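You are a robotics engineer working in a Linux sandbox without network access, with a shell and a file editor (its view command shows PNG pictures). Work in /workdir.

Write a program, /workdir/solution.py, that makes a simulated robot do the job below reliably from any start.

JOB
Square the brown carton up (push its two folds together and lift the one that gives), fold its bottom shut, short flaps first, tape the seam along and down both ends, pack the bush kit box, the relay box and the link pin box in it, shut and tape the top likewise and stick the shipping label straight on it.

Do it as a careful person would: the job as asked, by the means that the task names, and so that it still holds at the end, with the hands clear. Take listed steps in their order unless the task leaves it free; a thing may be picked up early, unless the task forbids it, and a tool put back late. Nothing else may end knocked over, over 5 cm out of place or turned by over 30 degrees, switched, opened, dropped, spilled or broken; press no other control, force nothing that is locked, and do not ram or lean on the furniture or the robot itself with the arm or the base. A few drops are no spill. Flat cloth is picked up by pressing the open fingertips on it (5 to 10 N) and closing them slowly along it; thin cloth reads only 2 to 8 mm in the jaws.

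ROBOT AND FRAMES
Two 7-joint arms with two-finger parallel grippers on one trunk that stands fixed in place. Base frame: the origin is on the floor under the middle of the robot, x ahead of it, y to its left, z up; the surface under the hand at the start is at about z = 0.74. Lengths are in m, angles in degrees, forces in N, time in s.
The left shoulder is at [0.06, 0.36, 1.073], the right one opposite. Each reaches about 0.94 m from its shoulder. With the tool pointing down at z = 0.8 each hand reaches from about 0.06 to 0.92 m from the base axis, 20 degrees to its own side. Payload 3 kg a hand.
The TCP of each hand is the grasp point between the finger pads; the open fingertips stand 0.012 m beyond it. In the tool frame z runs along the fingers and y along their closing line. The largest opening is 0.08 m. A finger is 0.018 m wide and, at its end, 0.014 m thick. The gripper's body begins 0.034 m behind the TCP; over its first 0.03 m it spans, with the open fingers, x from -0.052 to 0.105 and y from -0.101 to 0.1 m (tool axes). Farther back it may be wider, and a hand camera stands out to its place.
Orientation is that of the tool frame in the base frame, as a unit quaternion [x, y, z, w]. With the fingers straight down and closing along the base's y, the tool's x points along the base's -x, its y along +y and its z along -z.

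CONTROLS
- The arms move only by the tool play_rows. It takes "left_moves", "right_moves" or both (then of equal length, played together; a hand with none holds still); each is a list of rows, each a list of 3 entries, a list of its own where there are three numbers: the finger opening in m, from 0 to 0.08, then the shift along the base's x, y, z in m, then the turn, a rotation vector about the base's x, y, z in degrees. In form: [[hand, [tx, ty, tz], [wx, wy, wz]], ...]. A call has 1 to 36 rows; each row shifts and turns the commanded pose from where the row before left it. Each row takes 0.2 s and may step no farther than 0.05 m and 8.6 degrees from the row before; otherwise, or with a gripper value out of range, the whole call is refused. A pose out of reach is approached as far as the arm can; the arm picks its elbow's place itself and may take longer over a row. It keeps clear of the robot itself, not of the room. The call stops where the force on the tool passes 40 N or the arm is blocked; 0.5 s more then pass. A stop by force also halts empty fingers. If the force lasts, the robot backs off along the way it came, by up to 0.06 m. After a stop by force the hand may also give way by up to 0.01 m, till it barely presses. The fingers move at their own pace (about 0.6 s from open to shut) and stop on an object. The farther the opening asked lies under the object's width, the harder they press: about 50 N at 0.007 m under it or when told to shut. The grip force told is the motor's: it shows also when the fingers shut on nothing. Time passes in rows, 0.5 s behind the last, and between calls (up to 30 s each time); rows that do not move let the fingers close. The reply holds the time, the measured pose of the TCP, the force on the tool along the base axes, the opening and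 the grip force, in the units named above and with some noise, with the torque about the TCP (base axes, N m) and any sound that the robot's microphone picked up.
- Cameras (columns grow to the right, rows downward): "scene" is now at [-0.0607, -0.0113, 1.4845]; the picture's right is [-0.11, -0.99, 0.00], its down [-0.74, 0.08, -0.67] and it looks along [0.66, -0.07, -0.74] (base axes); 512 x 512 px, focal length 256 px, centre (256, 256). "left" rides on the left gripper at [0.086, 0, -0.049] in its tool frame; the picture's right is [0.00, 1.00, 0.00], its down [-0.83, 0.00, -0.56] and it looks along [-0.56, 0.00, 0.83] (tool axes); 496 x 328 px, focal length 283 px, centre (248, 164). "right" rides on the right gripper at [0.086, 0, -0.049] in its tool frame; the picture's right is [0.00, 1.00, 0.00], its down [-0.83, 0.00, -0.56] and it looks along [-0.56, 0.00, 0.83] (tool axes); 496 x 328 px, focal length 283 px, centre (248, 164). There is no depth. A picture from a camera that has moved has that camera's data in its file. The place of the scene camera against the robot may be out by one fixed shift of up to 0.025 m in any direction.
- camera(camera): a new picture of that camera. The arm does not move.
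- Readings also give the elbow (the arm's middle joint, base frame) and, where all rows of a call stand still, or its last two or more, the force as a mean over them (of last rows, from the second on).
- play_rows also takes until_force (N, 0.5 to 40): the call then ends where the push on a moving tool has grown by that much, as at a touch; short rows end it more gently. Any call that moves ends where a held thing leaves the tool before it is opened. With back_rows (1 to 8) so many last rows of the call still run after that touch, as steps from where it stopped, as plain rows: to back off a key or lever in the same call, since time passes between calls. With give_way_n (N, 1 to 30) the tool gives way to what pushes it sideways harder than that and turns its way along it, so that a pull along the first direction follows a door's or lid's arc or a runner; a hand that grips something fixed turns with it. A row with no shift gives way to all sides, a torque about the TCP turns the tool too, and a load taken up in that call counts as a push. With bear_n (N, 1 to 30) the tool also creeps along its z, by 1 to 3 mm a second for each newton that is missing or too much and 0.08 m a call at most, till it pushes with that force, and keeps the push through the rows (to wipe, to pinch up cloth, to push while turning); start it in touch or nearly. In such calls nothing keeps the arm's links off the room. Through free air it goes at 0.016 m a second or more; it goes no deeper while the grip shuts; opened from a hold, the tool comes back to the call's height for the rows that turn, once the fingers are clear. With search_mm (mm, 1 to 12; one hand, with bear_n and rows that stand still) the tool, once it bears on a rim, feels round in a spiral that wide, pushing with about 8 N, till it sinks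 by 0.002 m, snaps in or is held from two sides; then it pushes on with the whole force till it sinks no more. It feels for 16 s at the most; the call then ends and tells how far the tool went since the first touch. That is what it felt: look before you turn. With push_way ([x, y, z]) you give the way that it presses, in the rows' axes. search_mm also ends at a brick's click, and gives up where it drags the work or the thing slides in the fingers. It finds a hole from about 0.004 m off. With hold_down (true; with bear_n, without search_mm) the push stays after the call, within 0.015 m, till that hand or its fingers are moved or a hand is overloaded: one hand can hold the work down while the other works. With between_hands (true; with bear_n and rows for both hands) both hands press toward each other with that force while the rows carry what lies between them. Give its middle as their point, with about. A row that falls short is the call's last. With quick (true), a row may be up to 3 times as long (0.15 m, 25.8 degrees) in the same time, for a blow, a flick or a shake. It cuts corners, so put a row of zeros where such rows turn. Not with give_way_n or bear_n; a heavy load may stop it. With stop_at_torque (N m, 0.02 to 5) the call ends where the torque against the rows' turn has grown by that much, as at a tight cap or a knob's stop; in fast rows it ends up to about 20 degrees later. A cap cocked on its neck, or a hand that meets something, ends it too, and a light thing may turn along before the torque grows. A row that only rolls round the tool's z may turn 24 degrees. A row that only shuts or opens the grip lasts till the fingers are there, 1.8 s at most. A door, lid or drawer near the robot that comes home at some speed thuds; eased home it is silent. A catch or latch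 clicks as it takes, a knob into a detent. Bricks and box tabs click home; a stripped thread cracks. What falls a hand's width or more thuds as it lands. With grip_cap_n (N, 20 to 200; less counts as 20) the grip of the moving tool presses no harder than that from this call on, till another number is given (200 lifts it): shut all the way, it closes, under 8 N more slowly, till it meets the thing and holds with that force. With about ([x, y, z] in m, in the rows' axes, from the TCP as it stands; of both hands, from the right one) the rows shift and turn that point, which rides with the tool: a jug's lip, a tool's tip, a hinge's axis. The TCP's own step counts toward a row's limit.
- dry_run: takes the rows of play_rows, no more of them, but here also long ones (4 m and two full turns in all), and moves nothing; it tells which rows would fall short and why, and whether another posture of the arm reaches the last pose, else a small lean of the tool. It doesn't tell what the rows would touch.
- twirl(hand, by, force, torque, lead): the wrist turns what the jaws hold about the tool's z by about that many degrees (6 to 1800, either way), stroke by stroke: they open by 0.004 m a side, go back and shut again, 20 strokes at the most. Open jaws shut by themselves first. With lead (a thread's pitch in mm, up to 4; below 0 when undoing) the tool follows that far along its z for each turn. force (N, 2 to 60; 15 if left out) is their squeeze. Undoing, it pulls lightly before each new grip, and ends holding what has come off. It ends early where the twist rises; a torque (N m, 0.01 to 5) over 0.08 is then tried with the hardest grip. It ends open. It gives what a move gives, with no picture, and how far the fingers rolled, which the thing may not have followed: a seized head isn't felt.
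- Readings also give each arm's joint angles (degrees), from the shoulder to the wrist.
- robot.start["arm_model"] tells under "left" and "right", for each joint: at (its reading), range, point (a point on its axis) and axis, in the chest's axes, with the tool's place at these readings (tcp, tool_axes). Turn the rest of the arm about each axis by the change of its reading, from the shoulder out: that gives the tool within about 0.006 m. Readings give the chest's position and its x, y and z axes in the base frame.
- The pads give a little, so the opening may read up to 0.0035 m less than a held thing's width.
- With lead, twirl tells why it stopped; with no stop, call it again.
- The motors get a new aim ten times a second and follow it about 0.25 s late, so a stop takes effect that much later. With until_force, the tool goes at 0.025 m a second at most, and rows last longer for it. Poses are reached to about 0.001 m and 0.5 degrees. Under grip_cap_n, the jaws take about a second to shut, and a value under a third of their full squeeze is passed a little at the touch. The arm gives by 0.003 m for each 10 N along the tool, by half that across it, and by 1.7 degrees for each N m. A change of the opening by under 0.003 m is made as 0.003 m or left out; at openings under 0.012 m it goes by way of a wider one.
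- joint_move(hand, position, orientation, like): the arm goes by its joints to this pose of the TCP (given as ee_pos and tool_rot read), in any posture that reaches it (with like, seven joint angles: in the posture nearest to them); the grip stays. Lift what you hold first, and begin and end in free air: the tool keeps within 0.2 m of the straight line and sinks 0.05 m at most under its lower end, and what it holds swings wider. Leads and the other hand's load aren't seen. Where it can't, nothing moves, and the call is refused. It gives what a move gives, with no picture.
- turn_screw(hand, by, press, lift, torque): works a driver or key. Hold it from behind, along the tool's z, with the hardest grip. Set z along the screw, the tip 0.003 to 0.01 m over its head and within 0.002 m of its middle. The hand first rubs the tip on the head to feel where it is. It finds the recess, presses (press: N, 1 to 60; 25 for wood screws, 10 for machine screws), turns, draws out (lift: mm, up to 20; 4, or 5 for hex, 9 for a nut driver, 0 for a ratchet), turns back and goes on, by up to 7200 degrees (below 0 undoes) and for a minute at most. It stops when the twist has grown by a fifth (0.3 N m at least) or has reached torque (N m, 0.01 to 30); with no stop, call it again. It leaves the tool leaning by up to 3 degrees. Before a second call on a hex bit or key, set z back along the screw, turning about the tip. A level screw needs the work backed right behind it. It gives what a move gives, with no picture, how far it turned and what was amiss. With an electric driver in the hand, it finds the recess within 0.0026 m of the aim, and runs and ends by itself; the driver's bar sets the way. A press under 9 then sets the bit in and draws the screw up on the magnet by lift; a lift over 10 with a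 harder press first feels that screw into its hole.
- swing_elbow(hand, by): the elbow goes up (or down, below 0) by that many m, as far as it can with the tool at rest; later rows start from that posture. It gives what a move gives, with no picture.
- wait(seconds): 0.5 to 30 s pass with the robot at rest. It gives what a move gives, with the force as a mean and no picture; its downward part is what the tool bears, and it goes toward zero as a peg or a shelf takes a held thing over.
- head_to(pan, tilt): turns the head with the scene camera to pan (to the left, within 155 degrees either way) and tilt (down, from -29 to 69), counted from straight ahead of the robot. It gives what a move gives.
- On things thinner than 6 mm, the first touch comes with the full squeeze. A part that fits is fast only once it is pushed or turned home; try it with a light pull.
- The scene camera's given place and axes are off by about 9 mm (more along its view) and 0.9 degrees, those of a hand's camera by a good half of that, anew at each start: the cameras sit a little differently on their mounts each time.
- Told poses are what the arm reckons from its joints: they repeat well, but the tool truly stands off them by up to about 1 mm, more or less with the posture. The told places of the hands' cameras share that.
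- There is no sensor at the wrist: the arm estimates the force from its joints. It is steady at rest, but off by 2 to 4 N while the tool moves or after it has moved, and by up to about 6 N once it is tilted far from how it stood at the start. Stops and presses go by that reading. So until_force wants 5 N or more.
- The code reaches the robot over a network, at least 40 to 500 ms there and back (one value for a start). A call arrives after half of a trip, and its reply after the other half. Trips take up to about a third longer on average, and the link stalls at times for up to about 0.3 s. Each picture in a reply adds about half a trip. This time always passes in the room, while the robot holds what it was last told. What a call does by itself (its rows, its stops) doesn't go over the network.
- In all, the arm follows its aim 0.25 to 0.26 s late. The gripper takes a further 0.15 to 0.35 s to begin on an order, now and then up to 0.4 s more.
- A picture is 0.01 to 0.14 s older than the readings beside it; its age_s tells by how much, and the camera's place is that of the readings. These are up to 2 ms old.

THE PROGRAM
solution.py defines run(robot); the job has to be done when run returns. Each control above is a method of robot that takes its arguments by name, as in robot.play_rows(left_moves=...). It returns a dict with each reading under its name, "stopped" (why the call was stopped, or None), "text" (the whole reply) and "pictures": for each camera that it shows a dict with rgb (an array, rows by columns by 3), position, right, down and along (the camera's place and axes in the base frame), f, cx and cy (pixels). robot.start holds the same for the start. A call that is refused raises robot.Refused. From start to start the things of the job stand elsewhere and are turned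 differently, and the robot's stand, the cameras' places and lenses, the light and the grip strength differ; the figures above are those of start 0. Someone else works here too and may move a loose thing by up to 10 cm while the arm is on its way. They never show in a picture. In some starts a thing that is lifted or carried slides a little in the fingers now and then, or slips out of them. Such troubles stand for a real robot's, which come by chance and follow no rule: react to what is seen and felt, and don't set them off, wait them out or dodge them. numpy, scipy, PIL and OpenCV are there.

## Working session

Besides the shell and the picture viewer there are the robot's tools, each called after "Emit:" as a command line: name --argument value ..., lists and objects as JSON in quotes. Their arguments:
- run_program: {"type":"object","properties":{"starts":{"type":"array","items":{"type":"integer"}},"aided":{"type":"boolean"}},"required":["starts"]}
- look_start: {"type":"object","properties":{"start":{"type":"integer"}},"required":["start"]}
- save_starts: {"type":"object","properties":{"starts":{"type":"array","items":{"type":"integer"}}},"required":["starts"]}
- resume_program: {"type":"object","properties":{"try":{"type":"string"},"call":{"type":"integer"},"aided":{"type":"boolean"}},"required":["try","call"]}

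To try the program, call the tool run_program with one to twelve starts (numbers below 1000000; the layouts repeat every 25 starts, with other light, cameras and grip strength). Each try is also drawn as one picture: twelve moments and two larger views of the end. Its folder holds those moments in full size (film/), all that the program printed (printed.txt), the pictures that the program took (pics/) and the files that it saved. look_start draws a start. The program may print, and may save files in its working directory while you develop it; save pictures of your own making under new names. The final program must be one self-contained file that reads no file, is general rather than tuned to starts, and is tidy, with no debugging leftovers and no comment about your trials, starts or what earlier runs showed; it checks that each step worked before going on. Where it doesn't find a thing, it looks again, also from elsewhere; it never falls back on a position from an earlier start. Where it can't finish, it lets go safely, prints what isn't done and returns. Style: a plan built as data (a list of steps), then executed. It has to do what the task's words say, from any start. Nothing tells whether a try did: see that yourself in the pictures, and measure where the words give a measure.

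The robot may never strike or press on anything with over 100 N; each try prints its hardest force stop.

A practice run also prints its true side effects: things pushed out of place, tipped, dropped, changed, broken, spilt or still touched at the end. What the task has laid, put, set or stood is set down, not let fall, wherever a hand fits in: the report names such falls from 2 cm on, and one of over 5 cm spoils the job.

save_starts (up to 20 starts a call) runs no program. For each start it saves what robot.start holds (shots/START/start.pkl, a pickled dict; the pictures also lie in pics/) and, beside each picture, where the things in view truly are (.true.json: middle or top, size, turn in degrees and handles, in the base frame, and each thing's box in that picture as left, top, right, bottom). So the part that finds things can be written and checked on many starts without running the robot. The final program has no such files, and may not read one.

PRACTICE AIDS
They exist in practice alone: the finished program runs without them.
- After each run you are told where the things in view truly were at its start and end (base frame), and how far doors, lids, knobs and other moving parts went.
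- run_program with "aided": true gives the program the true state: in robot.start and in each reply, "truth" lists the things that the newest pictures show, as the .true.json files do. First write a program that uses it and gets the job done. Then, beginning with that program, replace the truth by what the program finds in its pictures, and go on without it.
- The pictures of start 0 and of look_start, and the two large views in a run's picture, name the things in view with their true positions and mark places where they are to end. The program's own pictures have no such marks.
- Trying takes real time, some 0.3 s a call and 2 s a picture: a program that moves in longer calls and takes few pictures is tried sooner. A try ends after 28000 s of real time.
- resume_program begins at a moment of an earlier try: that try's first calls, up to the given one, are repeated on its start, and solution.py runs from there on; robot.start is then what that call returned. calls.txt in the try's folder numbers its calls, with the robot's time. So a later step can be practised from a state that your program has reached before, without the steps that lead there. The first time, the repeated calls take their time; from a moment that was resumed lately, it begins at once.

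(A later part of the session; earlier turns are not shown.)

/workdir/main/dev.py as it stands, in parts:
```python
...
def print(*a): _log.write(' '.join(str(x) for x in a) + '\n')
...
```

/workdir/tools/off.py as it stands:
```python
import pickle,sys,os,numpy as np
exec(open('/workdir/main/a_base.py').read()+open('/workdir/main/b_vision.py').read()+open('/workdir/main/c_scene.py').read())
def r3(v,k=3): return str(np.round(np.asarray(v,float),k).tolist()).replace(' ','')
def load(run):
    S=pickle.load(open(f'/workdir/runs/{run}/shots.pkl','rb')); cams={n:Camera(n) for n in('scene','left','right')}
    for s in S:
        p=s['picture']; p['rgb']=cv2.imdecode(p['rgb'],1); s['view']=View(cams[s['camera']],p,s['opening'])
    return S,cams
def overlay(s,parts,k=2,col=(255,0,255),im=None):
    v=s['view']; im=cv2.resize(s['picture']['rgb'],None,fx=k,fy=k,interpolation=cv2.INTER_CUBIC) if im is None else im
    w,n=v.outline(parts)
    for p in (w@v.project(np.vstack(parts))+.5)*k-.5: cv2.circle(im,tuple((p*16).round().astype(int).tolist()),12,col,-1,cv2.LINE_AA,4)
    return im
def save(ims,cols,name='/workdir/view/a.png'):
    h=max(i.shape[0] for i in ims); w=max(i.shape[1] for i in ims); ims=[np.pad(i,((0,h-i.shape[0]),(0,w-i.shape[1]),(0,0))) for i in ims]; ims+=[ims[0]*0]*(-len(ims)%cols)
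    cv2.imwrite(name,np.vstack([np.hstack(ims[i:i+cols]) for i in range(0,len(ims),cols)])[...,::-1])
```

Emit:
resume_program --try "058_start4" --call 130 --aided true

```text
start 4: the program ran to its end; ended at 515 s after 156 calls; force stops 0; side effects: parcel back bottom is still touched; parcel gun is still touched; picture: runs/060_start4/film.png
truly, at the start (base frame, m): brown carton middle [0.74, 0.127, 0.742], turned -90.0 degrees; bush kit box middle [0.668, -0.238, 0.758], turned -120.0 degrees; brown carton inside top [0.695, 0.127, 0.818], turned -90.0 degrees; relay box middle [0.574, 0.24, 0.758], turned 89.0 degrees; link pin box middle [0.898, 0.127, 0.755], turned 98.0 degrees; shipping label middle [0.8, -0.292, 0.815], turned -70.0 degrees; brown carton right bottom flap middle [0.656, -0.058, 0.744], turned to -0.0 degrees (shut 90.0, open 0.0); label feeder middle [0.824, -0.284, 0.777], turned -70.0 degrees; brown carton back bottom flap middle [0.652, -0.023, 0.751], turned to 0.0 degrees (shut 90.0, open 0.0); brown carton right wall middle [0.741, -0.058, 0.744], turned to 2.0 degrees (shut 90.0, open 0.0); brown carton back wall middle [0.741, -0.022, 0.751], turned to 178.0 degrees (shut 90.0, open 0.0); brown carton left bottom flap middle [0.655, 0.162, 0.748], turned to 0.0 degrees (shut 90.0, open 0.0); brown carton right top flap middle [0.826, -0.057, 0.744], turned to -0.0 degrees (shut 90.0, open 0.0); brown carton front bottom flap middle [0.651, 0.127, 0.742], turned to 0.0 degrees (shut 90.0, open 0.0); brown carton back top flap middle [0.829, -0.022, 0.751], turned to 0.0 degrees (shut 90.0, open 0.0); brown carton left wall middle [0.739, 0.163, 0.748], turned to 2.0 degrees (shut 90.0, open 0.0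)
truly, at the end (base frame, m): brown carton middle [0.622, 0.113, 0.866], turned -154.0 degrees; bush kit box middle [0.66, -0.509, 0.758], turned -90.0 degrees; brown carton inside top [0.656, 0.044, 0.911], turned -154.0 degrees; relay box middle [0.66, 0.585, 0.758], turned 0.0 degrees; link pin box middle [0.761, 0.6, 0.755], turned 90.0 degrees; shipping label middle [0.8, -0.292, 0.815], turned -70.0 degrees; brown carton back bottom flap middle [0.675, 0.01, 0.917], turned to 90.0 degrees (shut 90.0, open 0.0); brown carton back wall middle [0.691, -0.025, 0.866], turned to 89.3 degrees (shut 90.0, open 0.0); brown carton right bottom flap middle [0.59, 0.012, 0.913], turned to 89.7 degrees (shut 90.0, open 0.0); red tape gun middle [0.795, 0.116, 1.005], turned -154.0 degrees; brown carton front bottom flap middle [0.639, 0.078, 0.917], turned to 90.0 degrees (shut 90.0, open 0.0); brown carton right wall middle [0.556, -0.005, 0.866], turned to 90.7 degrees (shut 90.0, open 0.0); brown carton right top flap middle [0.556, -0.005, 0.782], turned to -0.0 degrees (shut 90.0, open 0.0); brown carton front top flap middle [0.623, 0.112, 0.778], turned to 0.8 degrees (shut 90.0, open 0.0); brown carton left top flap middle [0.757, 0.093, 0.782], turned to 0.0 degrees (shut 90.0, open 0.0); carton leaflet middle [1.079, 0.112, 0.873], turned -89.0 degrees
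truly, parts that move: brown carton right bottom flap turns from 90 (shut) to 0 (open) degrees: -0 at the start, -0 to 91.1 on the way, 89.7 at the end; brown carton back bottom flap turns from 90 (shut) to 0 (open) degrees: 0 at the start, -2.2 to 90 on the way, 90 at the end; brown carton right wall turns from 90 (shut) to 0 (open) degrees: 2 at the start, 2 to 92.4 on the way, 90.7 at the end; brown carton back wall turns from 90 (shut) to 0 (open) degrees: 178 at the start, 87.6 to 178 on the way, 89.3 at the end; brown carton left bottom flap turns from 90 (shut) to 0 (open) degrees: 0 at the start, 0 to 92.6 on the way, 89.7 at the end; brown carton right top flap turns from 90 (shut) to 0 (open) degrees: -0 at the start, -0 to -0 on the way, -0 at the end; brown carton front bottom flap turns from 90 (shut) to 0 (open) degrees: 0 at the start, -2.3 to 90 on the way, 90 at the end; brown carton back top flap turns from 90 (shut) to 0 (open) degrees: 0 at the start, 0 to 6.7 on the way, 0.8 at the end
```

```bash
cd /workdir && W=150 tools/L 90
```

```text
/workdir/runs/060_start4/
[6] fold the short bottom flaps #130 t285 real 0
   #136 l[0,8,-1] r[0,-5,3] [0.662,0.062,0.911] -91 b:0,0,20,20 t:0,-,0,0 w84
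   #138 l[0,3,8] r[2,0,12] [0.662,0.062,0.911] -91 b:-2,-2,45,44 t:0,-,0,0 w84
   #140 l[3,-2,9] r[-2,5,11] [0.661,0.057,0.911] -91 b:-1,-1,85,86 t:0,-,0,0 w87
   #142 l[-2,0,7] r[-1,4,8] [0.66,0.056,0.911] -91 b:6,-1,92,91 t:0,-,0,0 w87
   #144 l[1,0,5] r[-3,2,12] [0.66,0.057,0.911] -90 b:23,-1,91,90 t:-1,-,0,0 w87
   #146 l[-2,0,7] r[0,2,14] [0.661,0.056,0.911] -90 b:40,-1,90,88 t:-1,-,0,0 w87
   #148 l[0,-3,7] r[-3,3,12] [0.661,0.056,0.911] -91 b:56,-1,89,88 t:-1,-,0,0 w87
   #150 l[-1,-2,7] r[-3,2,11] [0.661,0.056,0.911] -91 b:67,-1,89,87 t:-1,-,0,0 w87
   #152 l[2,-2,4] r[0,2,12] [0.664,0.056,0.911] -91 b:43,-1,90,89 t:-4,-,0,0 w87
   #154 l[-1,0,5] r[0,1,9] [0.666,0.056,0.911] -91 b:33,-1,92,90 t:-6,-,0,0 w87
   #156 l[1,1,-2] r[-1,1,2] [0.666,0.057,0.911] -90 b:31,-1,88,80 t:-1,-,0,0 w87
   #158 l[1,0,-2] r[0,2,2] [0.666,0.057,0.911] -90 b:31,-1,88,80 t:-1,-,0,0 w87
   fit carton [0.6648,0.0547] 89.8 z0.917 [3,34,0,97] q0.66 | true [0.666,0.057,0.911] -90 b:31,-1,88,80 t:-1,1,0,0 w87
[7] turn the carton for taping #165 t334 real 44
   fit carton [0.6607,0.0388] 26.0 z0.917 [3,42,1,113] q0.67 | true [0.663,0.039,0.911] -155 b:30,0,88,80 t:0,1,0,0 w87
[8] fold the long bottom flaps #180 t360 real 63
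   #186 l[-2,5,0] r[0,-3,2] [0.664,0.039,0.911] -154 b:32,0,88,80 t:0,0,0,0 w87
   #188 l[-9,16,5] r[5,-12,2] [0.669,0.032,0.913] -154 b:37,-1,88,82 t:0,4,0,0 w87
   #190 l[-7,15,22] r[6,-11,2] [0.666,0.035,0.911] -154 b:60,0,88,86 t:2,3,0,0 w87
   #192 l[2,3,4] r[0,2,3] [0.666,0.033,0.911] -154 b:62,1,89,86 t:0,3,0,0 w87
   #194 l[-1,6,2] r[2,-6,1] [0.665,0.036,0.911] -154 b:64,25,88,87 t:2,1,0,0 w88
   #196 l[-1,6,2] r[1,-5,5] [0.658,0.05,0.912] -154 b:70,35,89,87 t:10,1,0,0 w88
   #198 l[2,0,5] r[0,4,10] [0.658,0.05,0.91] -154 b:74,59,89,88 t:12,2,0,0 w88
   #200 l[1,1,6] r[-1,0,9] [0.66,0.045,0.911] -154 b:88,85,89,89 t:9,4,0,0 w88
   #202 l[1,1,0] r[-2,-1,2] [0.658,0.044,0.911] -154 b:44,42,86,86 t:1,1,0,0 w89
   fit carton [0.6584,0.0423] 26.7 z0.917 [3,52,44,81] q0.73 | true [0.658,0.044,0.911] -154 b:44,42,86,86 t:1,1,0,0 w89
[9] tape the bottom #209 t398 real 105
   fit tape gun [0.782,0.401] -5.8 q0.99 err -1.3 0.2 0.2
   #218 l[1,1,-5] [0.658,0.044,0.911] -154 b:44,42,86,86 t:1,1,0,0 w89
   #224 r[0,1,6] [0.658,0.044,0.911] -154 b:50,49,87,86 t:1,1,0,0 w89
   #226 r[-1,0,9] [0.658,0.044,0.911] -154 b:67,67,88,88 t:1,1,0,0 w89
   #228 r[0,-1,7] [0.658,0.044,0.911] -154 b:81,81,89,89 t:1,1,0,0 w89
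   #230 r[1,0,9] [0.658,0.044,0.911] -154 b:88,88,89,89 t:1,1,0,0 w89
   #232 r[-1,0,7] [0.657,0.044,0.911] -154 b:89,88,89,89 t:1,1,0,0 w89
   #234 r[-1,0,8] [0.657,0.044,0.911] -155 b:89,89,89,89 t:1,1,0,0 w89
   #236 r[0,0,8] [0.654,0.042,0.911] -155 b:90,89,89,89 t:0,1,0,0 w89
   #238 r[-3,0,7] [0.654,0.042,0.911] -155 b:90,90,89,89 t:0,1,0,0 w89
   #240 r[0,1,8] [0.657,0.044,0.911] -155 b:90,89,89,89 t:1,0,0,0 w89
   #244 l[-1,1,-6] [0.657,0.044,0.911] -155 b:90,90,89,89 t:0,0,0,0 w89
   #246 l[-3,-1,-5] [0.657,0.044,0.911] -155 b:90,89,89,89 t:0,0,0,0 w89
   #248 l[-2,0,-6] [0.657,0.044,0.911] -155 b:90,89,89,89 t:0,0,0,0 w89
   #250 l[-3,0,-2] [0.657,0.044,0.911] -155 b:90,89,89,89 t:0,0,0,0 w89
   #252 l[1,1,-6] [0.657,0.044,0.911] -155 b:90,89,89,89 t:0,0,0,0 w89
   #254 l[0,1,-6] [0.657,0.044,0.911] -155 b:90,89,89,89 t:0,0,0,0 w89
   #256 l[0,1,-5] [0.657,0.044,0.911] -155 b:90,89,89,89 t:0,0,0,0 w89
   #258 l[1,1,-2] [0.657,0.044,0.911] -155 b:90,89,89,89 t:0,0,0,0 w89
   #260 l[-1,2,-1] [0.657,0.044,0.911] -155 b:90,90,89,89 t:0,0,0,0 w89
   #262 r[-1,1,1] [0.657,0.044,0.911] -155 b:89,89,89,89 t:0,1,0,0 w89
   #264 heard rip, rip, rip
   #265 l[-1,0,1] [0.657,0.044,0.911] -155 b:90,90,89,89 t:0,1,0,0 w89
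   #266 heard rip, rip, rip
   #267 l[0,1,1] [0.657,0.044,0.911] -155 b:90,90,89,89 t:0,1,0,0 w89
   #268 heard rip, rip, rip
   #269 l[-1,1,-1] [0.657,0.044,0.911] -155 b:90,90,89,89 t:0,1,0,0 w89
   #272 r[-5,-2,15] [0.657,0.044,0.911] -155 b:90,90,89,89 t:1,0,0,0 w89
   #274 l[0,1,-3] [0.657,0.044,0.911] -155 b:90,90,89,89 t:1,0,0,0 w89
   #276 l[1,2,-4] [0.657,0.044,0.911] -155 b:90,90,89,89 t:1,0,0,0 w89
   #278 l[2,3,2] [0.657,0.044,0.911] -155 b:90,90,89,89 t:1,0,0,0 w89
   #280 l[4,3,-3] [0.657,0.044,0.911] -155 b:90,90,89,89 t:1,0,0,0 w89
   #282 l[4,3,-4] [0.657,0.044,0.911] -155 b:90,90,89,89 t:1,0,0,0 w89
   #284 l[10,7,-1] [0.657,0.044,0.911] -154 b:90,90,89,89 t:0,0,0,0 w89
   #286 l[17,10,10] [0.656,0.044,0.911] -154 b:90,90,89,89 t:0,0,0,0 w89
   TROUBLE #286 the tape is not cut @ tape:1372,require:19
end #286 t514 real 287
```

```bash
cd /workdir && cat > /tmp/v1.py <<'E'
exec(open('/workdir/tools/off.py').read())
S,cams=load('060_start4'); print([ (s['n'],s['truth'].get('red tape gun',{}).get('centre'),[k for k in s['truth'] if 'tape' in k]) for s in S[-4:]]); print({k:v for k,v in S[-1]['truth'].items() if 'tape' in k})
ims=[cv2.resize(s['picture']['rgb'][110:330,160:340],None,fx=2.6,fy=2.6,interpolation=cv2.INTER_CUBIC) for s in S if s['n'] in(248,261,260,274,282,286,284)]
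save(ims,3)
E
python /tmp/v1.py; grep -l snap runs/*/log.txt; grep -B8 -A5 snap $(grep -l snap runs/*/log.txt | tail -1) | cut -c1-200 | sed 's/brown carton //g'
```

```text
[(280, [0.832, 0.132, 1.044], ['red tape gun']), (282, [0.832, 0.132, 0.98], ['red tape gun']), (284, [0.817, 0.126, 0.991], ['red tape gun']), (286, [0.795, 0.116, 1.005], ['red tape gun'])]
{'red tape gun': {'name': 'red tape gun', 'centre': [0.795, 0.116, 1.005], 'size': [0.307, 0.125, 0.058], 'yaw': -154.0, 'tilt': 90, 'foot_top_z': [0.839, 1.171], 'handles': [[0.84, 0.139, 1.085]]}}
runs/037_start0/log.txt
runs/039_start0/log.txt
w s0.121 h-0.058 psi48 Fl d2.7 z-5.6 Tn-0.78; Fr d-5.7 z13.4 [0, 67, 7, 44, 94, 63, 114]
p44 s0.121 h-0.058 psi44 Fl d3.1 z-8.7 Tn-0.79; Fr d-5.2 z13.2 [-1, 62, 8, 52, 96, 63, 107]
SOUND ['heard: snap']
p41 s0.121 h-0.058 psi41 Fl d4.1 z-7.5 Tn-0.67; Fr d-6.4 z14.0 [-1, 59, 8, 57, 96, 62, 102]
p38 s0.122 h-0.058 psi38 Fl d5.9 z-7.0 Tn-0.89; Fr d-6.3 z14.1 [-2, 56, 9, 61, 97, 62, 97]
p35 s0.123 h-0.058 psi35 Fl d7.1 z-3.8 Tn-0.62; Fr d-6.1 z13.7 [-2, 54, 9, 64, 98, 61, 93]
p32 s0.124 h-0.058 psi32 Fl d7.4 z-4.8 Tn-0.78; Fr d-5.7 z13.6 [-2, 52, 10, 67, 98, 61, 89]
p29 s0.125 h-0.058 psi29 Fl d9.6 z-1.7 Tn-0.84; Fr d-5.7 z13.4 [-2, 49, 10, 70, 99, 61, 85]
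```

View /workdir/view/a.png

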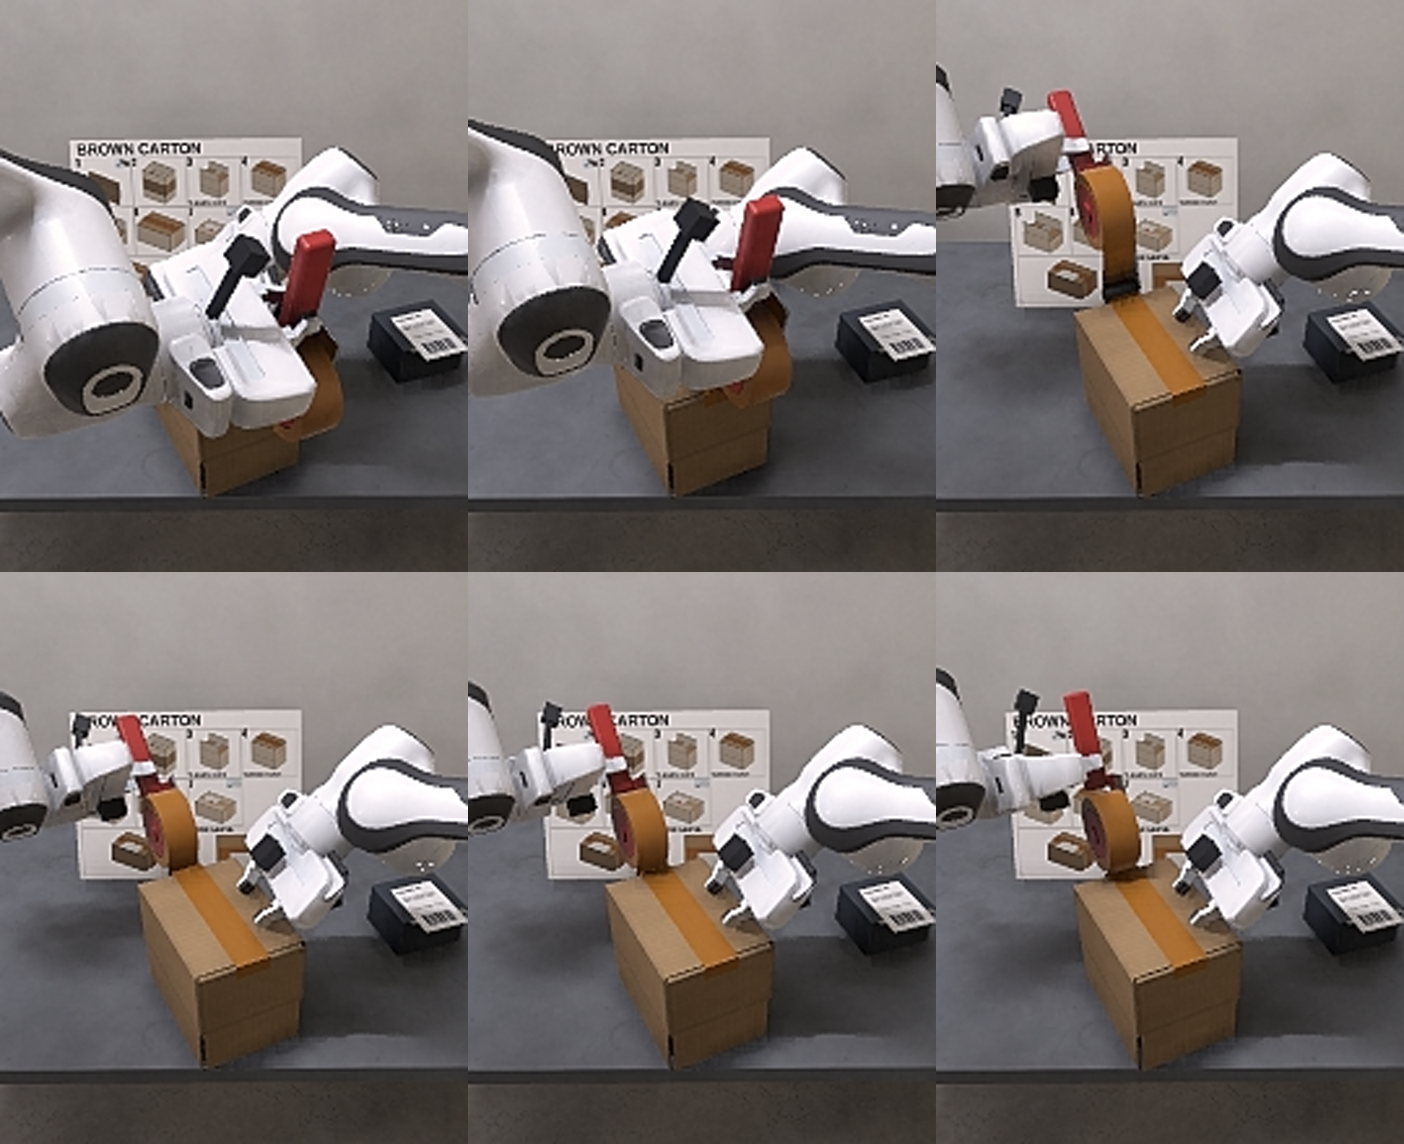

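```bash
cd /workdir && grep -B6 -A3 snap runs/037_start0/log.txt | cut -c1-110 | grep -v '^  '; grep -h '^in\|^up\|^pre' runs/03[5-9]_start0/log.txt | cut -c1-90; ls runs/04[6-9]_start0/ | grep -i leaf; ls runs/*/ | grep -i 'leaf\|gun' | head; ls view | head -50
```

```text
hold l F[-2, 2, -6] e[3, 1, 2] q[0, 40, 8, 78, 100, 61, 94]; r F[-1, 2, -1] e[1, 0, -1] q[-27, 77, 74, 84, -32
t6 s0.113 h0.010 psi48 Fl d-0.5 z-5.9 Tn-0.04; Fr d-0.8 z-1.6 [0, 58, 6, 52, 95, 62, 116]
c30 s0.118 h0.009 psi48 Fl d-0.2 z-5.8 Tn-0.01; Fr d-0.9 z-1.5 [0, 60, 6, 49, 94, 63, 118]
c60 s0.121 h0.005 psi48 Fl d-2.0 z-2.6 Tn0.63; Fr d-0.8 z-1.6 [0, 61, 6, 47, 94, 63, 119]
c90 s0.122 h0.000 psi48 Fl d-2.7 z0.4 Tn1.11; Fr d-0.7 z-1.6 [0, 62, 6, 46, 94, 63, 120]
SOUND ['heard: snap']
w15 s0.120 h-0.015 psi48 Fl d-0.3 z-3.1 Tn0.53; Fr d-1.2 z-2.3 [0, 62, 6, 47, 95, 63, 117]
w30 s0.120 h-0.030 psi48 Fl d-0.5 z-2.6 Tn0.29; Fr d-1.0 z-2.6 [0, 64, 6, 47, 95, 63, 116]
pre s-0.150 h-0.055 psi-10 Fl d0.0 z-6.8 Tn0.09; Fr d-0.2 z7.5 [13, 0, 20, 141, 140, 58, 1
pre s-0.135 h-0.055 psi-10 Fl d-0.4 z-6.9 Tn0.09; Fr d0.1 z7.3 [12, 1, 19, 140, 138, 58, 1
in s-0.120 h-0.055 psi-10 Fl d-0.4 z-7.2 Tn0.04; Fr d-0.4 z7.8 [12, 3, 18, 139, 137, 58, 1
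up s-0.120 h-0.004 psi-10 Fl d-0.3 z-7.1 Tn0.01; Fr d0.1 z7.3 [12, -4, 18, 138, 135, 54, 2
pre s-0.150 h-0.055 psi-15 Fl d1.2 z-6.1 Tn0.10; Fr d-1.2 z6.4 [13, 0, 22, 143, 143, 58, 7
pre s-0.135 h-0.055 psi-15 Fl d-1.7 z-6.6 Tn0.07; Fr d-1.5 z5.6 [12, 1, 20, 142, 141, 58, 
in s-0.120 h-0.055 psi-15 Fl d-5.7 z-6.1 Tn0.85; Fr d-0.2 z5.4 [12, 2, 20, 140, 139, 58, 1
up s-0.120 h-0.004 psi-15 Fl d-4.4 z-8.5 Tn0.86; Fr d0.3 z5.6 [12, -4, 20, 140, 137, 54, 1
gun0.png
gun1.png
gun2.png
leaf.png
a.png
b.png
m.png
```

```bash
cd /workdir; wc -l main/*; cat main/a_base.py
```

```text
  341 main/a_base.py
  381 main/b_vision.py
  159 main/c_scene.py
  179 main/d_poses.py
   98 main/dev.py
  523 main/e_job.py
 1681 total
"""Squares up a flat carton, tapes its bottom, packs three boxes, tapes its top and labels it.

The job is the list PLAN near the end. Before it come the geometry, the arms, the vision and the
steps themselves. Lengths are in m, angles in degrees, forces in N, all in the base frame.
"""
from collections import namedtuple

import cv2
import numpy as np
from scipy.spatial.transform import Rotation


class Trouble(Exception):
    """A move or a check did not come out as it should."""


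def require(condition, complaint):
    if not condition:
        raise Trouble(complaint)


# ---------------------------------------------------------------------------------------------
# Geometry
# ---------------------------------------------------------------------------------------------

TABLE = 0.74
HANDS = ("left", "right")
SIDE = {"left": 1, "right": -1}
AHEAD, LEFT, UP = np.eye(3)

# A goal for one hand; an entry that is None stays as it is.
Pose = namedtuple("Pose", "p R grip", defaults=(None, None, None))


def vec(*values):
    return np.array(values, float)


def sin(degrees):
    return np.sin(np.radians(degrees))


def cos(degrees):
    return np.cos(np.radians(degrees))


def unit(vector):
    return vector / np.linalg.norm(vector)


def way(degrees):
    """The level unit vector with this heading."""
    return vec(cos(degrees), sin(degrees), 0)


def wrap(angle, period=360.0, near=0.0):
    """The angle that equals this one, up to whole periods, and lies closest to `near`."""
    return near + (angle - near + period / 2) % period - period / 2


def turn(axis, degrees):
    return Rotation.from_rotvec(unit(axis) * degrees, degrees=True).as_matrix()


def axes(x, z):
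    return np.column_stack([x, np.cross(z, x), z])


def tool(heading, tilt=0.0, camera=-1):
    """Fingers that point down, swung toward `heading` by `tilt` and closing across it.

    The hand camera is ahead of the fingers (1) or behind them (-1).
    """
    ahead = way(heading)
    return axes(camera * (ahead * cos(tilt) + UP * sin(tilt)), ahead * sin(tilt) - UP * cos(tilt))


def raised(pose, by):
    return pose._replace(p=pose.p + UP * by)


def block(*values):
    """All combinations of the given coordinates, as rows."""
    return np.array(np.meshgrid(*values), float).reshape(len(values), -1).T


# ---------------------------------------------------------------------------------------------
# The hands' shape, and their distance from the things on the table
# ---------------------------------------------------------------------------------------------

FINGER_TIP = 0.012
FINGER_HALF_WIDTH = 0.009
FINGER_THICKNESS = 0.014
WIDE_OPEN = 0.08
CAMERA_AT = vec(0.086, 0, -0.049)
CAMERA_LEAN = 34.2

# An upright block that stands on the table: middle, heading, half sizes and height of its top.
Obstacle = namedtuple("Obstacle", "x y yaw half_x half_y top")


def fingertips_at(point, R, grip=None, normal=None):
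    """The pose that puts the fingertips on a point; on a slanted surface their leading edge."""
    edge = 0.0 if normal is None else np.clip(6 * normal @ R[:, 0], -1, 1)
    return Pose(point - R[:, 2] * FINGER_TIP + R[:, 0] * FINGER_HALF_WIDTH * edge, R, grip)


def hand_points(pose):
    """Points spread over the fingers, the gripper's body, its camera and the wrist."""
    inner = pose.grip / 2
    outer = inner + FINGER_THICKNESS
    parts = [
        block((-0.009, 0.009), (-outer, -inner, inner, outer), (FINGER_TIP, -0.012)),
        block((-0.012, 0.012), (-outer - 0.014, outer + 0.014), (-0.03,)),
        block((-0.028, 0, 0.028), np.linspace(-0.104, 0.104, 11), (-0.036, -0.075, -0.112)),
        block((-0.055,), (-0.04, 0, 0.04), (-0.04, -0.075, -0.112)),
        block((0.05, 0.07, 0.09, 0.11), (-0.024, 0, 0.024), (-0.04, -0.085)),
        np.array([way(angle) * 0.05 - UP * back
                  for angle in range(0, 360, 30) for back in (0.12, 0.16, 0.2, 0.24)]),
    ]
    return pose.p + np.vstack(parts) @ pose.R.T


def gap(points, obstacles):
    """The least distance between the points and the obstacles, below 0 where one is inside."""
    least = 1.0
    for item in obstacles:
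        offset = points - vec(item.x, item.y, item.top)
        beyond = np.column_stack([abs(offset @ way(item.yaw)) - item.half_x,
                                  abs(offset @ way(item.yaw + 90)) - item.half_y, offset[:, 2]])
        distance = np.linalg.norm(np.maximum(beyond, 0), axis=1) + np.minimum(beyond.max(1), 0)
        least = min(least, distance.min())
    return least


def clearance(poses, obstacles):
    return gap(np.vstack([hand_points(pose) for pose in poses]), obstacles)


# ---------------------------------------------------------------------------------------------
# The arms
# ---------------------------------------------------------------------------------------------

REST_POSTURE = (10, 5, 4, 115, 0, 60, 15)


def other(hand):
    return HANDS[hand == "left"]


def rest_pose(hand):
    return Pose(vec(0.52, 0.45 * SIDE[hand], 1.12), tool(0))


class Chain:
    """The kinematics of one arm, for choosing postures and judging reach."""

    def __init__(self, start, hand):
        model, chest = start["arm_model"][hand], np.array(start["chest position"])
        self.at = np.radians(model["at"])
        self.low, self.high = np.radians(model["range"]).T
        self.points = np.array(model["point"]) + chest
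        self.axes = np.array([unit(np.array(axis, float)) for axis in model["axis"]])
        self.crosses = [np.cross(np.eye(3), axis) for axis in self.axes]
        self.tcp = np.array(model["tcp"]) + chest
        self.tool = Rotation.from_matrix(np.array(model["tool_axes"]).T).as_matrix()

    def forward(self, q):
        """The tool's pose at these joint angles (radians), and the Jacobian there."""
        R, shift, points, directions = np.eye(3), np.zeros(3), [], []
        for point, axis, cross, angle in zip(self.points, self.axes, self.crosses, q - self.at):
            points.append(R @ point + shift)
            directions.append(R @ axis)
            step = np.eye(3) + np.sin(angle) * cross + (1 - np.cos(angle)) * cross @ cross
            shift = shift + R @ (point - step @ point)
            R = R @ step
        p, directions = R @ self.tcp + shift, np.array(directions)
        jacobian = np.vstack([np.cross(directions, p - np.array(points)).T, 0.3 * directions.T])
        return Pose(p, R @ self.tool), jacobian

    def solve(self, goal, like):
        """Joint angles near `like` for the goal, and the degrees left to the nearest joint stop.

        The margin is negative where the goal is out of reach.
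        """
        q = np.radians(like)
        for _ in range(40):
            pose, jacobian = self.forward(q)
            twist = Rotation.from_matrix(goal.R @ pose.R.T).as_rotvec()
            error = np.r_[goal.p - pose.p, 0.3 * twist]
            if np.linalg.norm(error) < 5e-4:
                return np.degrees(q), np.degrees(np.minimum(q - self.low, self.high - q).min())
            change = jacobian.T @ np.linalg.solve(jacobian @ jacobian.T + 1e-4 * np.eye(6), error)
            q = np.clip(q + change * min(1, 0.3 / abs(change).max()), self.low, self.high)
        return np.degrees(q), -1.0


class Arms:
    """Moves both arms through goals given as absolute poses."""

    def __init__(self, robot):
        self.robot = robot
        self.reading = dict(robot.start)
        self.chain = {hand: Chain(robot.start, hand) for hand in HANDS}
        self.aim = {hand: self.measured(hand, WIDE_OPEN) for hand in HANDS}
        self.ceiling = TABLE + 0.3
        self.heard = ""

    def call(self, control, **arguments):
        reply = getattr(self.robot, control)(**arguments)
        self.reading.update(reply)
        self.heard += "".join(line for line in reply["text"].splitlines() if "heard" in line)
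        return reply

    def measured(self, hand, grip=None):
        return Pose(np.array(self.reading[hand + "_ee_pos"], float),
                    Rotation.from_quat(self.reading[hand + "_tool_rot"]).as_matrix(), grip)

    def force(self, hand):
        return np.array(self.reading[hand + "_wrist_force"], float)

    def opening(self, hand):
        return self.reading[hand + "_grip_width"]

    def take_up(self, hands):
        """After a stop, the commanded poses are the measured ones."""
        for hand in hands:
            self.aim[hand] = self.measured(hand, self.aim[hand].grip)

    def rows(self, paths, step, spin, least, ramp):
        """Rows that lead through the goals, with both hands reaching theirs at the same time."""
        rows = {hand: [] for hand in paths}
        for goals in zip(*paths.values()):
            legs, count = [], least
            for hand, goal in zip(paths, goals):
                start = self.aim[hand]
                goal = Pose(*(old if new is None else new for old, new in zip(start, goal)))
                shift = goal.p - start.p
                twist = Rotation.from_matrix(goal.R @ start.R.T).as_rotvec(degrees=True)
                count = max(count, np.linalg.norm(shift) / step, np.linalg.norm(twist) / spin)
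                legs.append((hand, start.grip if ramp else goal.grip, goal.grip, shift, twist))
                self.aim[hand] = goal
            count = int(np.ceil(count))
            for hand, first, last, shift, twist in legs:
                rows[hand] += [[float(grip), (shift / count).tolist(), (twist / count).tolist()]
                               for grip in np.linspace(first, last, count + 1)[1:]]
        return rows

    def move(self, paths, step=0.04, spin=8.0, least=1, ramp=False, **options):
        """Lead each hand through its list of poses. True where `until_force` felt a touch."""
        rows = self.rows(paths, step, spin, least, ramp)
        for first in range(0, len(rows[next(iter(rows))]), 36):
            batch = {hand + "_moves": moves[first:first + 36] for hand, moves in rows.items()}
            reply = self.call("play_rows", **batch, **options)
            stopped = reply["stopped"]
            if stopped:
                self.take_up(HANDS if "limit" in stopped else paths)
                require("as was asked" in stopped, stopped)
                return True
            for hand in paths:
                if any(key.startswith(hand) and "out of reach" in key for key in reply):
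                    short = np.linalg.norm(self.aim[hand].p - self.measured(hand).p)
                    self.take_up([hand] if short < 0.012 else paths)
                    require(short < 0.012, f"the {hand} arm does not reach")
        return False

    def go(self, hand, *poses, **options):
        return self.move({hand: poses}, **options)

    def both(self, poses_of, **options):
        """Move both hands at once, through the poses that `poses_of(hand)` lists."""
        return self.move({hand: poses_of(hand) for hand in HANDS}, **options)

    def grasp(self, hand, force):
        """Shut the fingers and give the width that they stopped at."""
        self.go(hand, Pose(grip=0.0), grip_cap_n=force)
        return self.opening(hand)

    def overhead(self, pose):
        """The pose, raised as far as needed for the whole hand to pass over everything."""
        lowest = hand_points(pose._replace(grip=WIDE_OPEN))[:, 2].min()
        return raised(pose, max(0.0, self.ceiling - lowest))

    def rise(self, *hands):
        paths = {hand: [self.overhead(self.aim[hand])] for hand in hands}
        if any(path[0].p[2] > self.aim[hand].p[2] + 0.003 for hand, path in paths.items()):
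            self.move(paths)

    def posture(self, hand, pose, like=None):
        """Joint angles for a pose and their margin; by default the rest posture, rolled to suit."""
        if like is None:
            outward = np.degrees(np.arctan2(SIDE[hand] * pose.p[1] - 0.36, pose.p[0] - 0.06))
            camera = np.degrees(np.arctan2(SIDE[hand] * pose.R[1, 0], pose.R[0, 0]))
            like = REST_POSTURE[:6] + (wrap(camera - outward - 165, near=-45),)
        return self.chain[hand].solve(pose, like)

    def can_reach(self, hand, pose, like=None):
        """Whether the arm gets to the pose, and to the place overhead of it."""
        return all(self.posture(hand, goal, like)[1] > 5 for goal in (pose, self.overhead(pose)))

    def swing(self, hand, pose, angles, splits=2):
        """Go by the joints; a way that is refused is tried in two halves."""
        try:
            reply = self.call("joint_move", hand=hand, position=pose.p.tolist(),
                              orientation=Rotation.from_matrix(pose.R).as_quat().tolist(),
                              like=[float(angle) for angle in angles])
        except self.robot.Refused as refusal:
            require(splits > 0, f"the {hand} arm finds no way: {refusal}")
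            between = (np.array(self.reading[hand + "_joint angles"]) + angles) / 2
            half = self.overhead(self.chain[hand].forward(np.radians(between))[0])
            self.swing(hand, half, self.chain[hand].solve(half, between)[0], splits - 1)
            self.swing(hand, pose, angles, splits - 1)
            return
        self.aim[hand] = pose._replace(grip=self.aim[hand].grip)
        if reply["stopped"]:
            self.take_up([hand])
            raise Trouble(reply["stopped"])

    def travel(self, hand, pose, like=None):
        """Rise, then go by the joints to a place overhead of the pose, in the posture given."""
        self.rise(hand)
        goal = self.overhead(pose)
        self.swing(hand, goal, self.posture(hand, goal, like)[0])

    def reach(self, hand, pose, like=None):
        """Get to a pose: straight where it is close, else by way of a place overhead of it."""
        aim = self.aim[hand]
        turned = Rotation.from_matrix(pose.R @ aim.R.T).magnitude()
        if np.linalg.norm((pose.p - aim.p)[:2]) > 0.12 or turned > np.radians(45):
            self.travel(hand, pose, like)
        aim = self.aim[hand]
        if np.linalg.norm(pose.p - aim.p) > 1e-4 or pose.grip != aim.grip or turned > 1e-3:
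            self.go(hand, pose)

    def rest(self, *hands):
        away = [hand for hand in hands
                if np.linalg.norm(self.aim[hand].p - rest_pose(hand).p) > 0.01]
        if away:
            self.rise(*away)
        for hand in away:
            self.travel(hand, rest_pose(hand))
```

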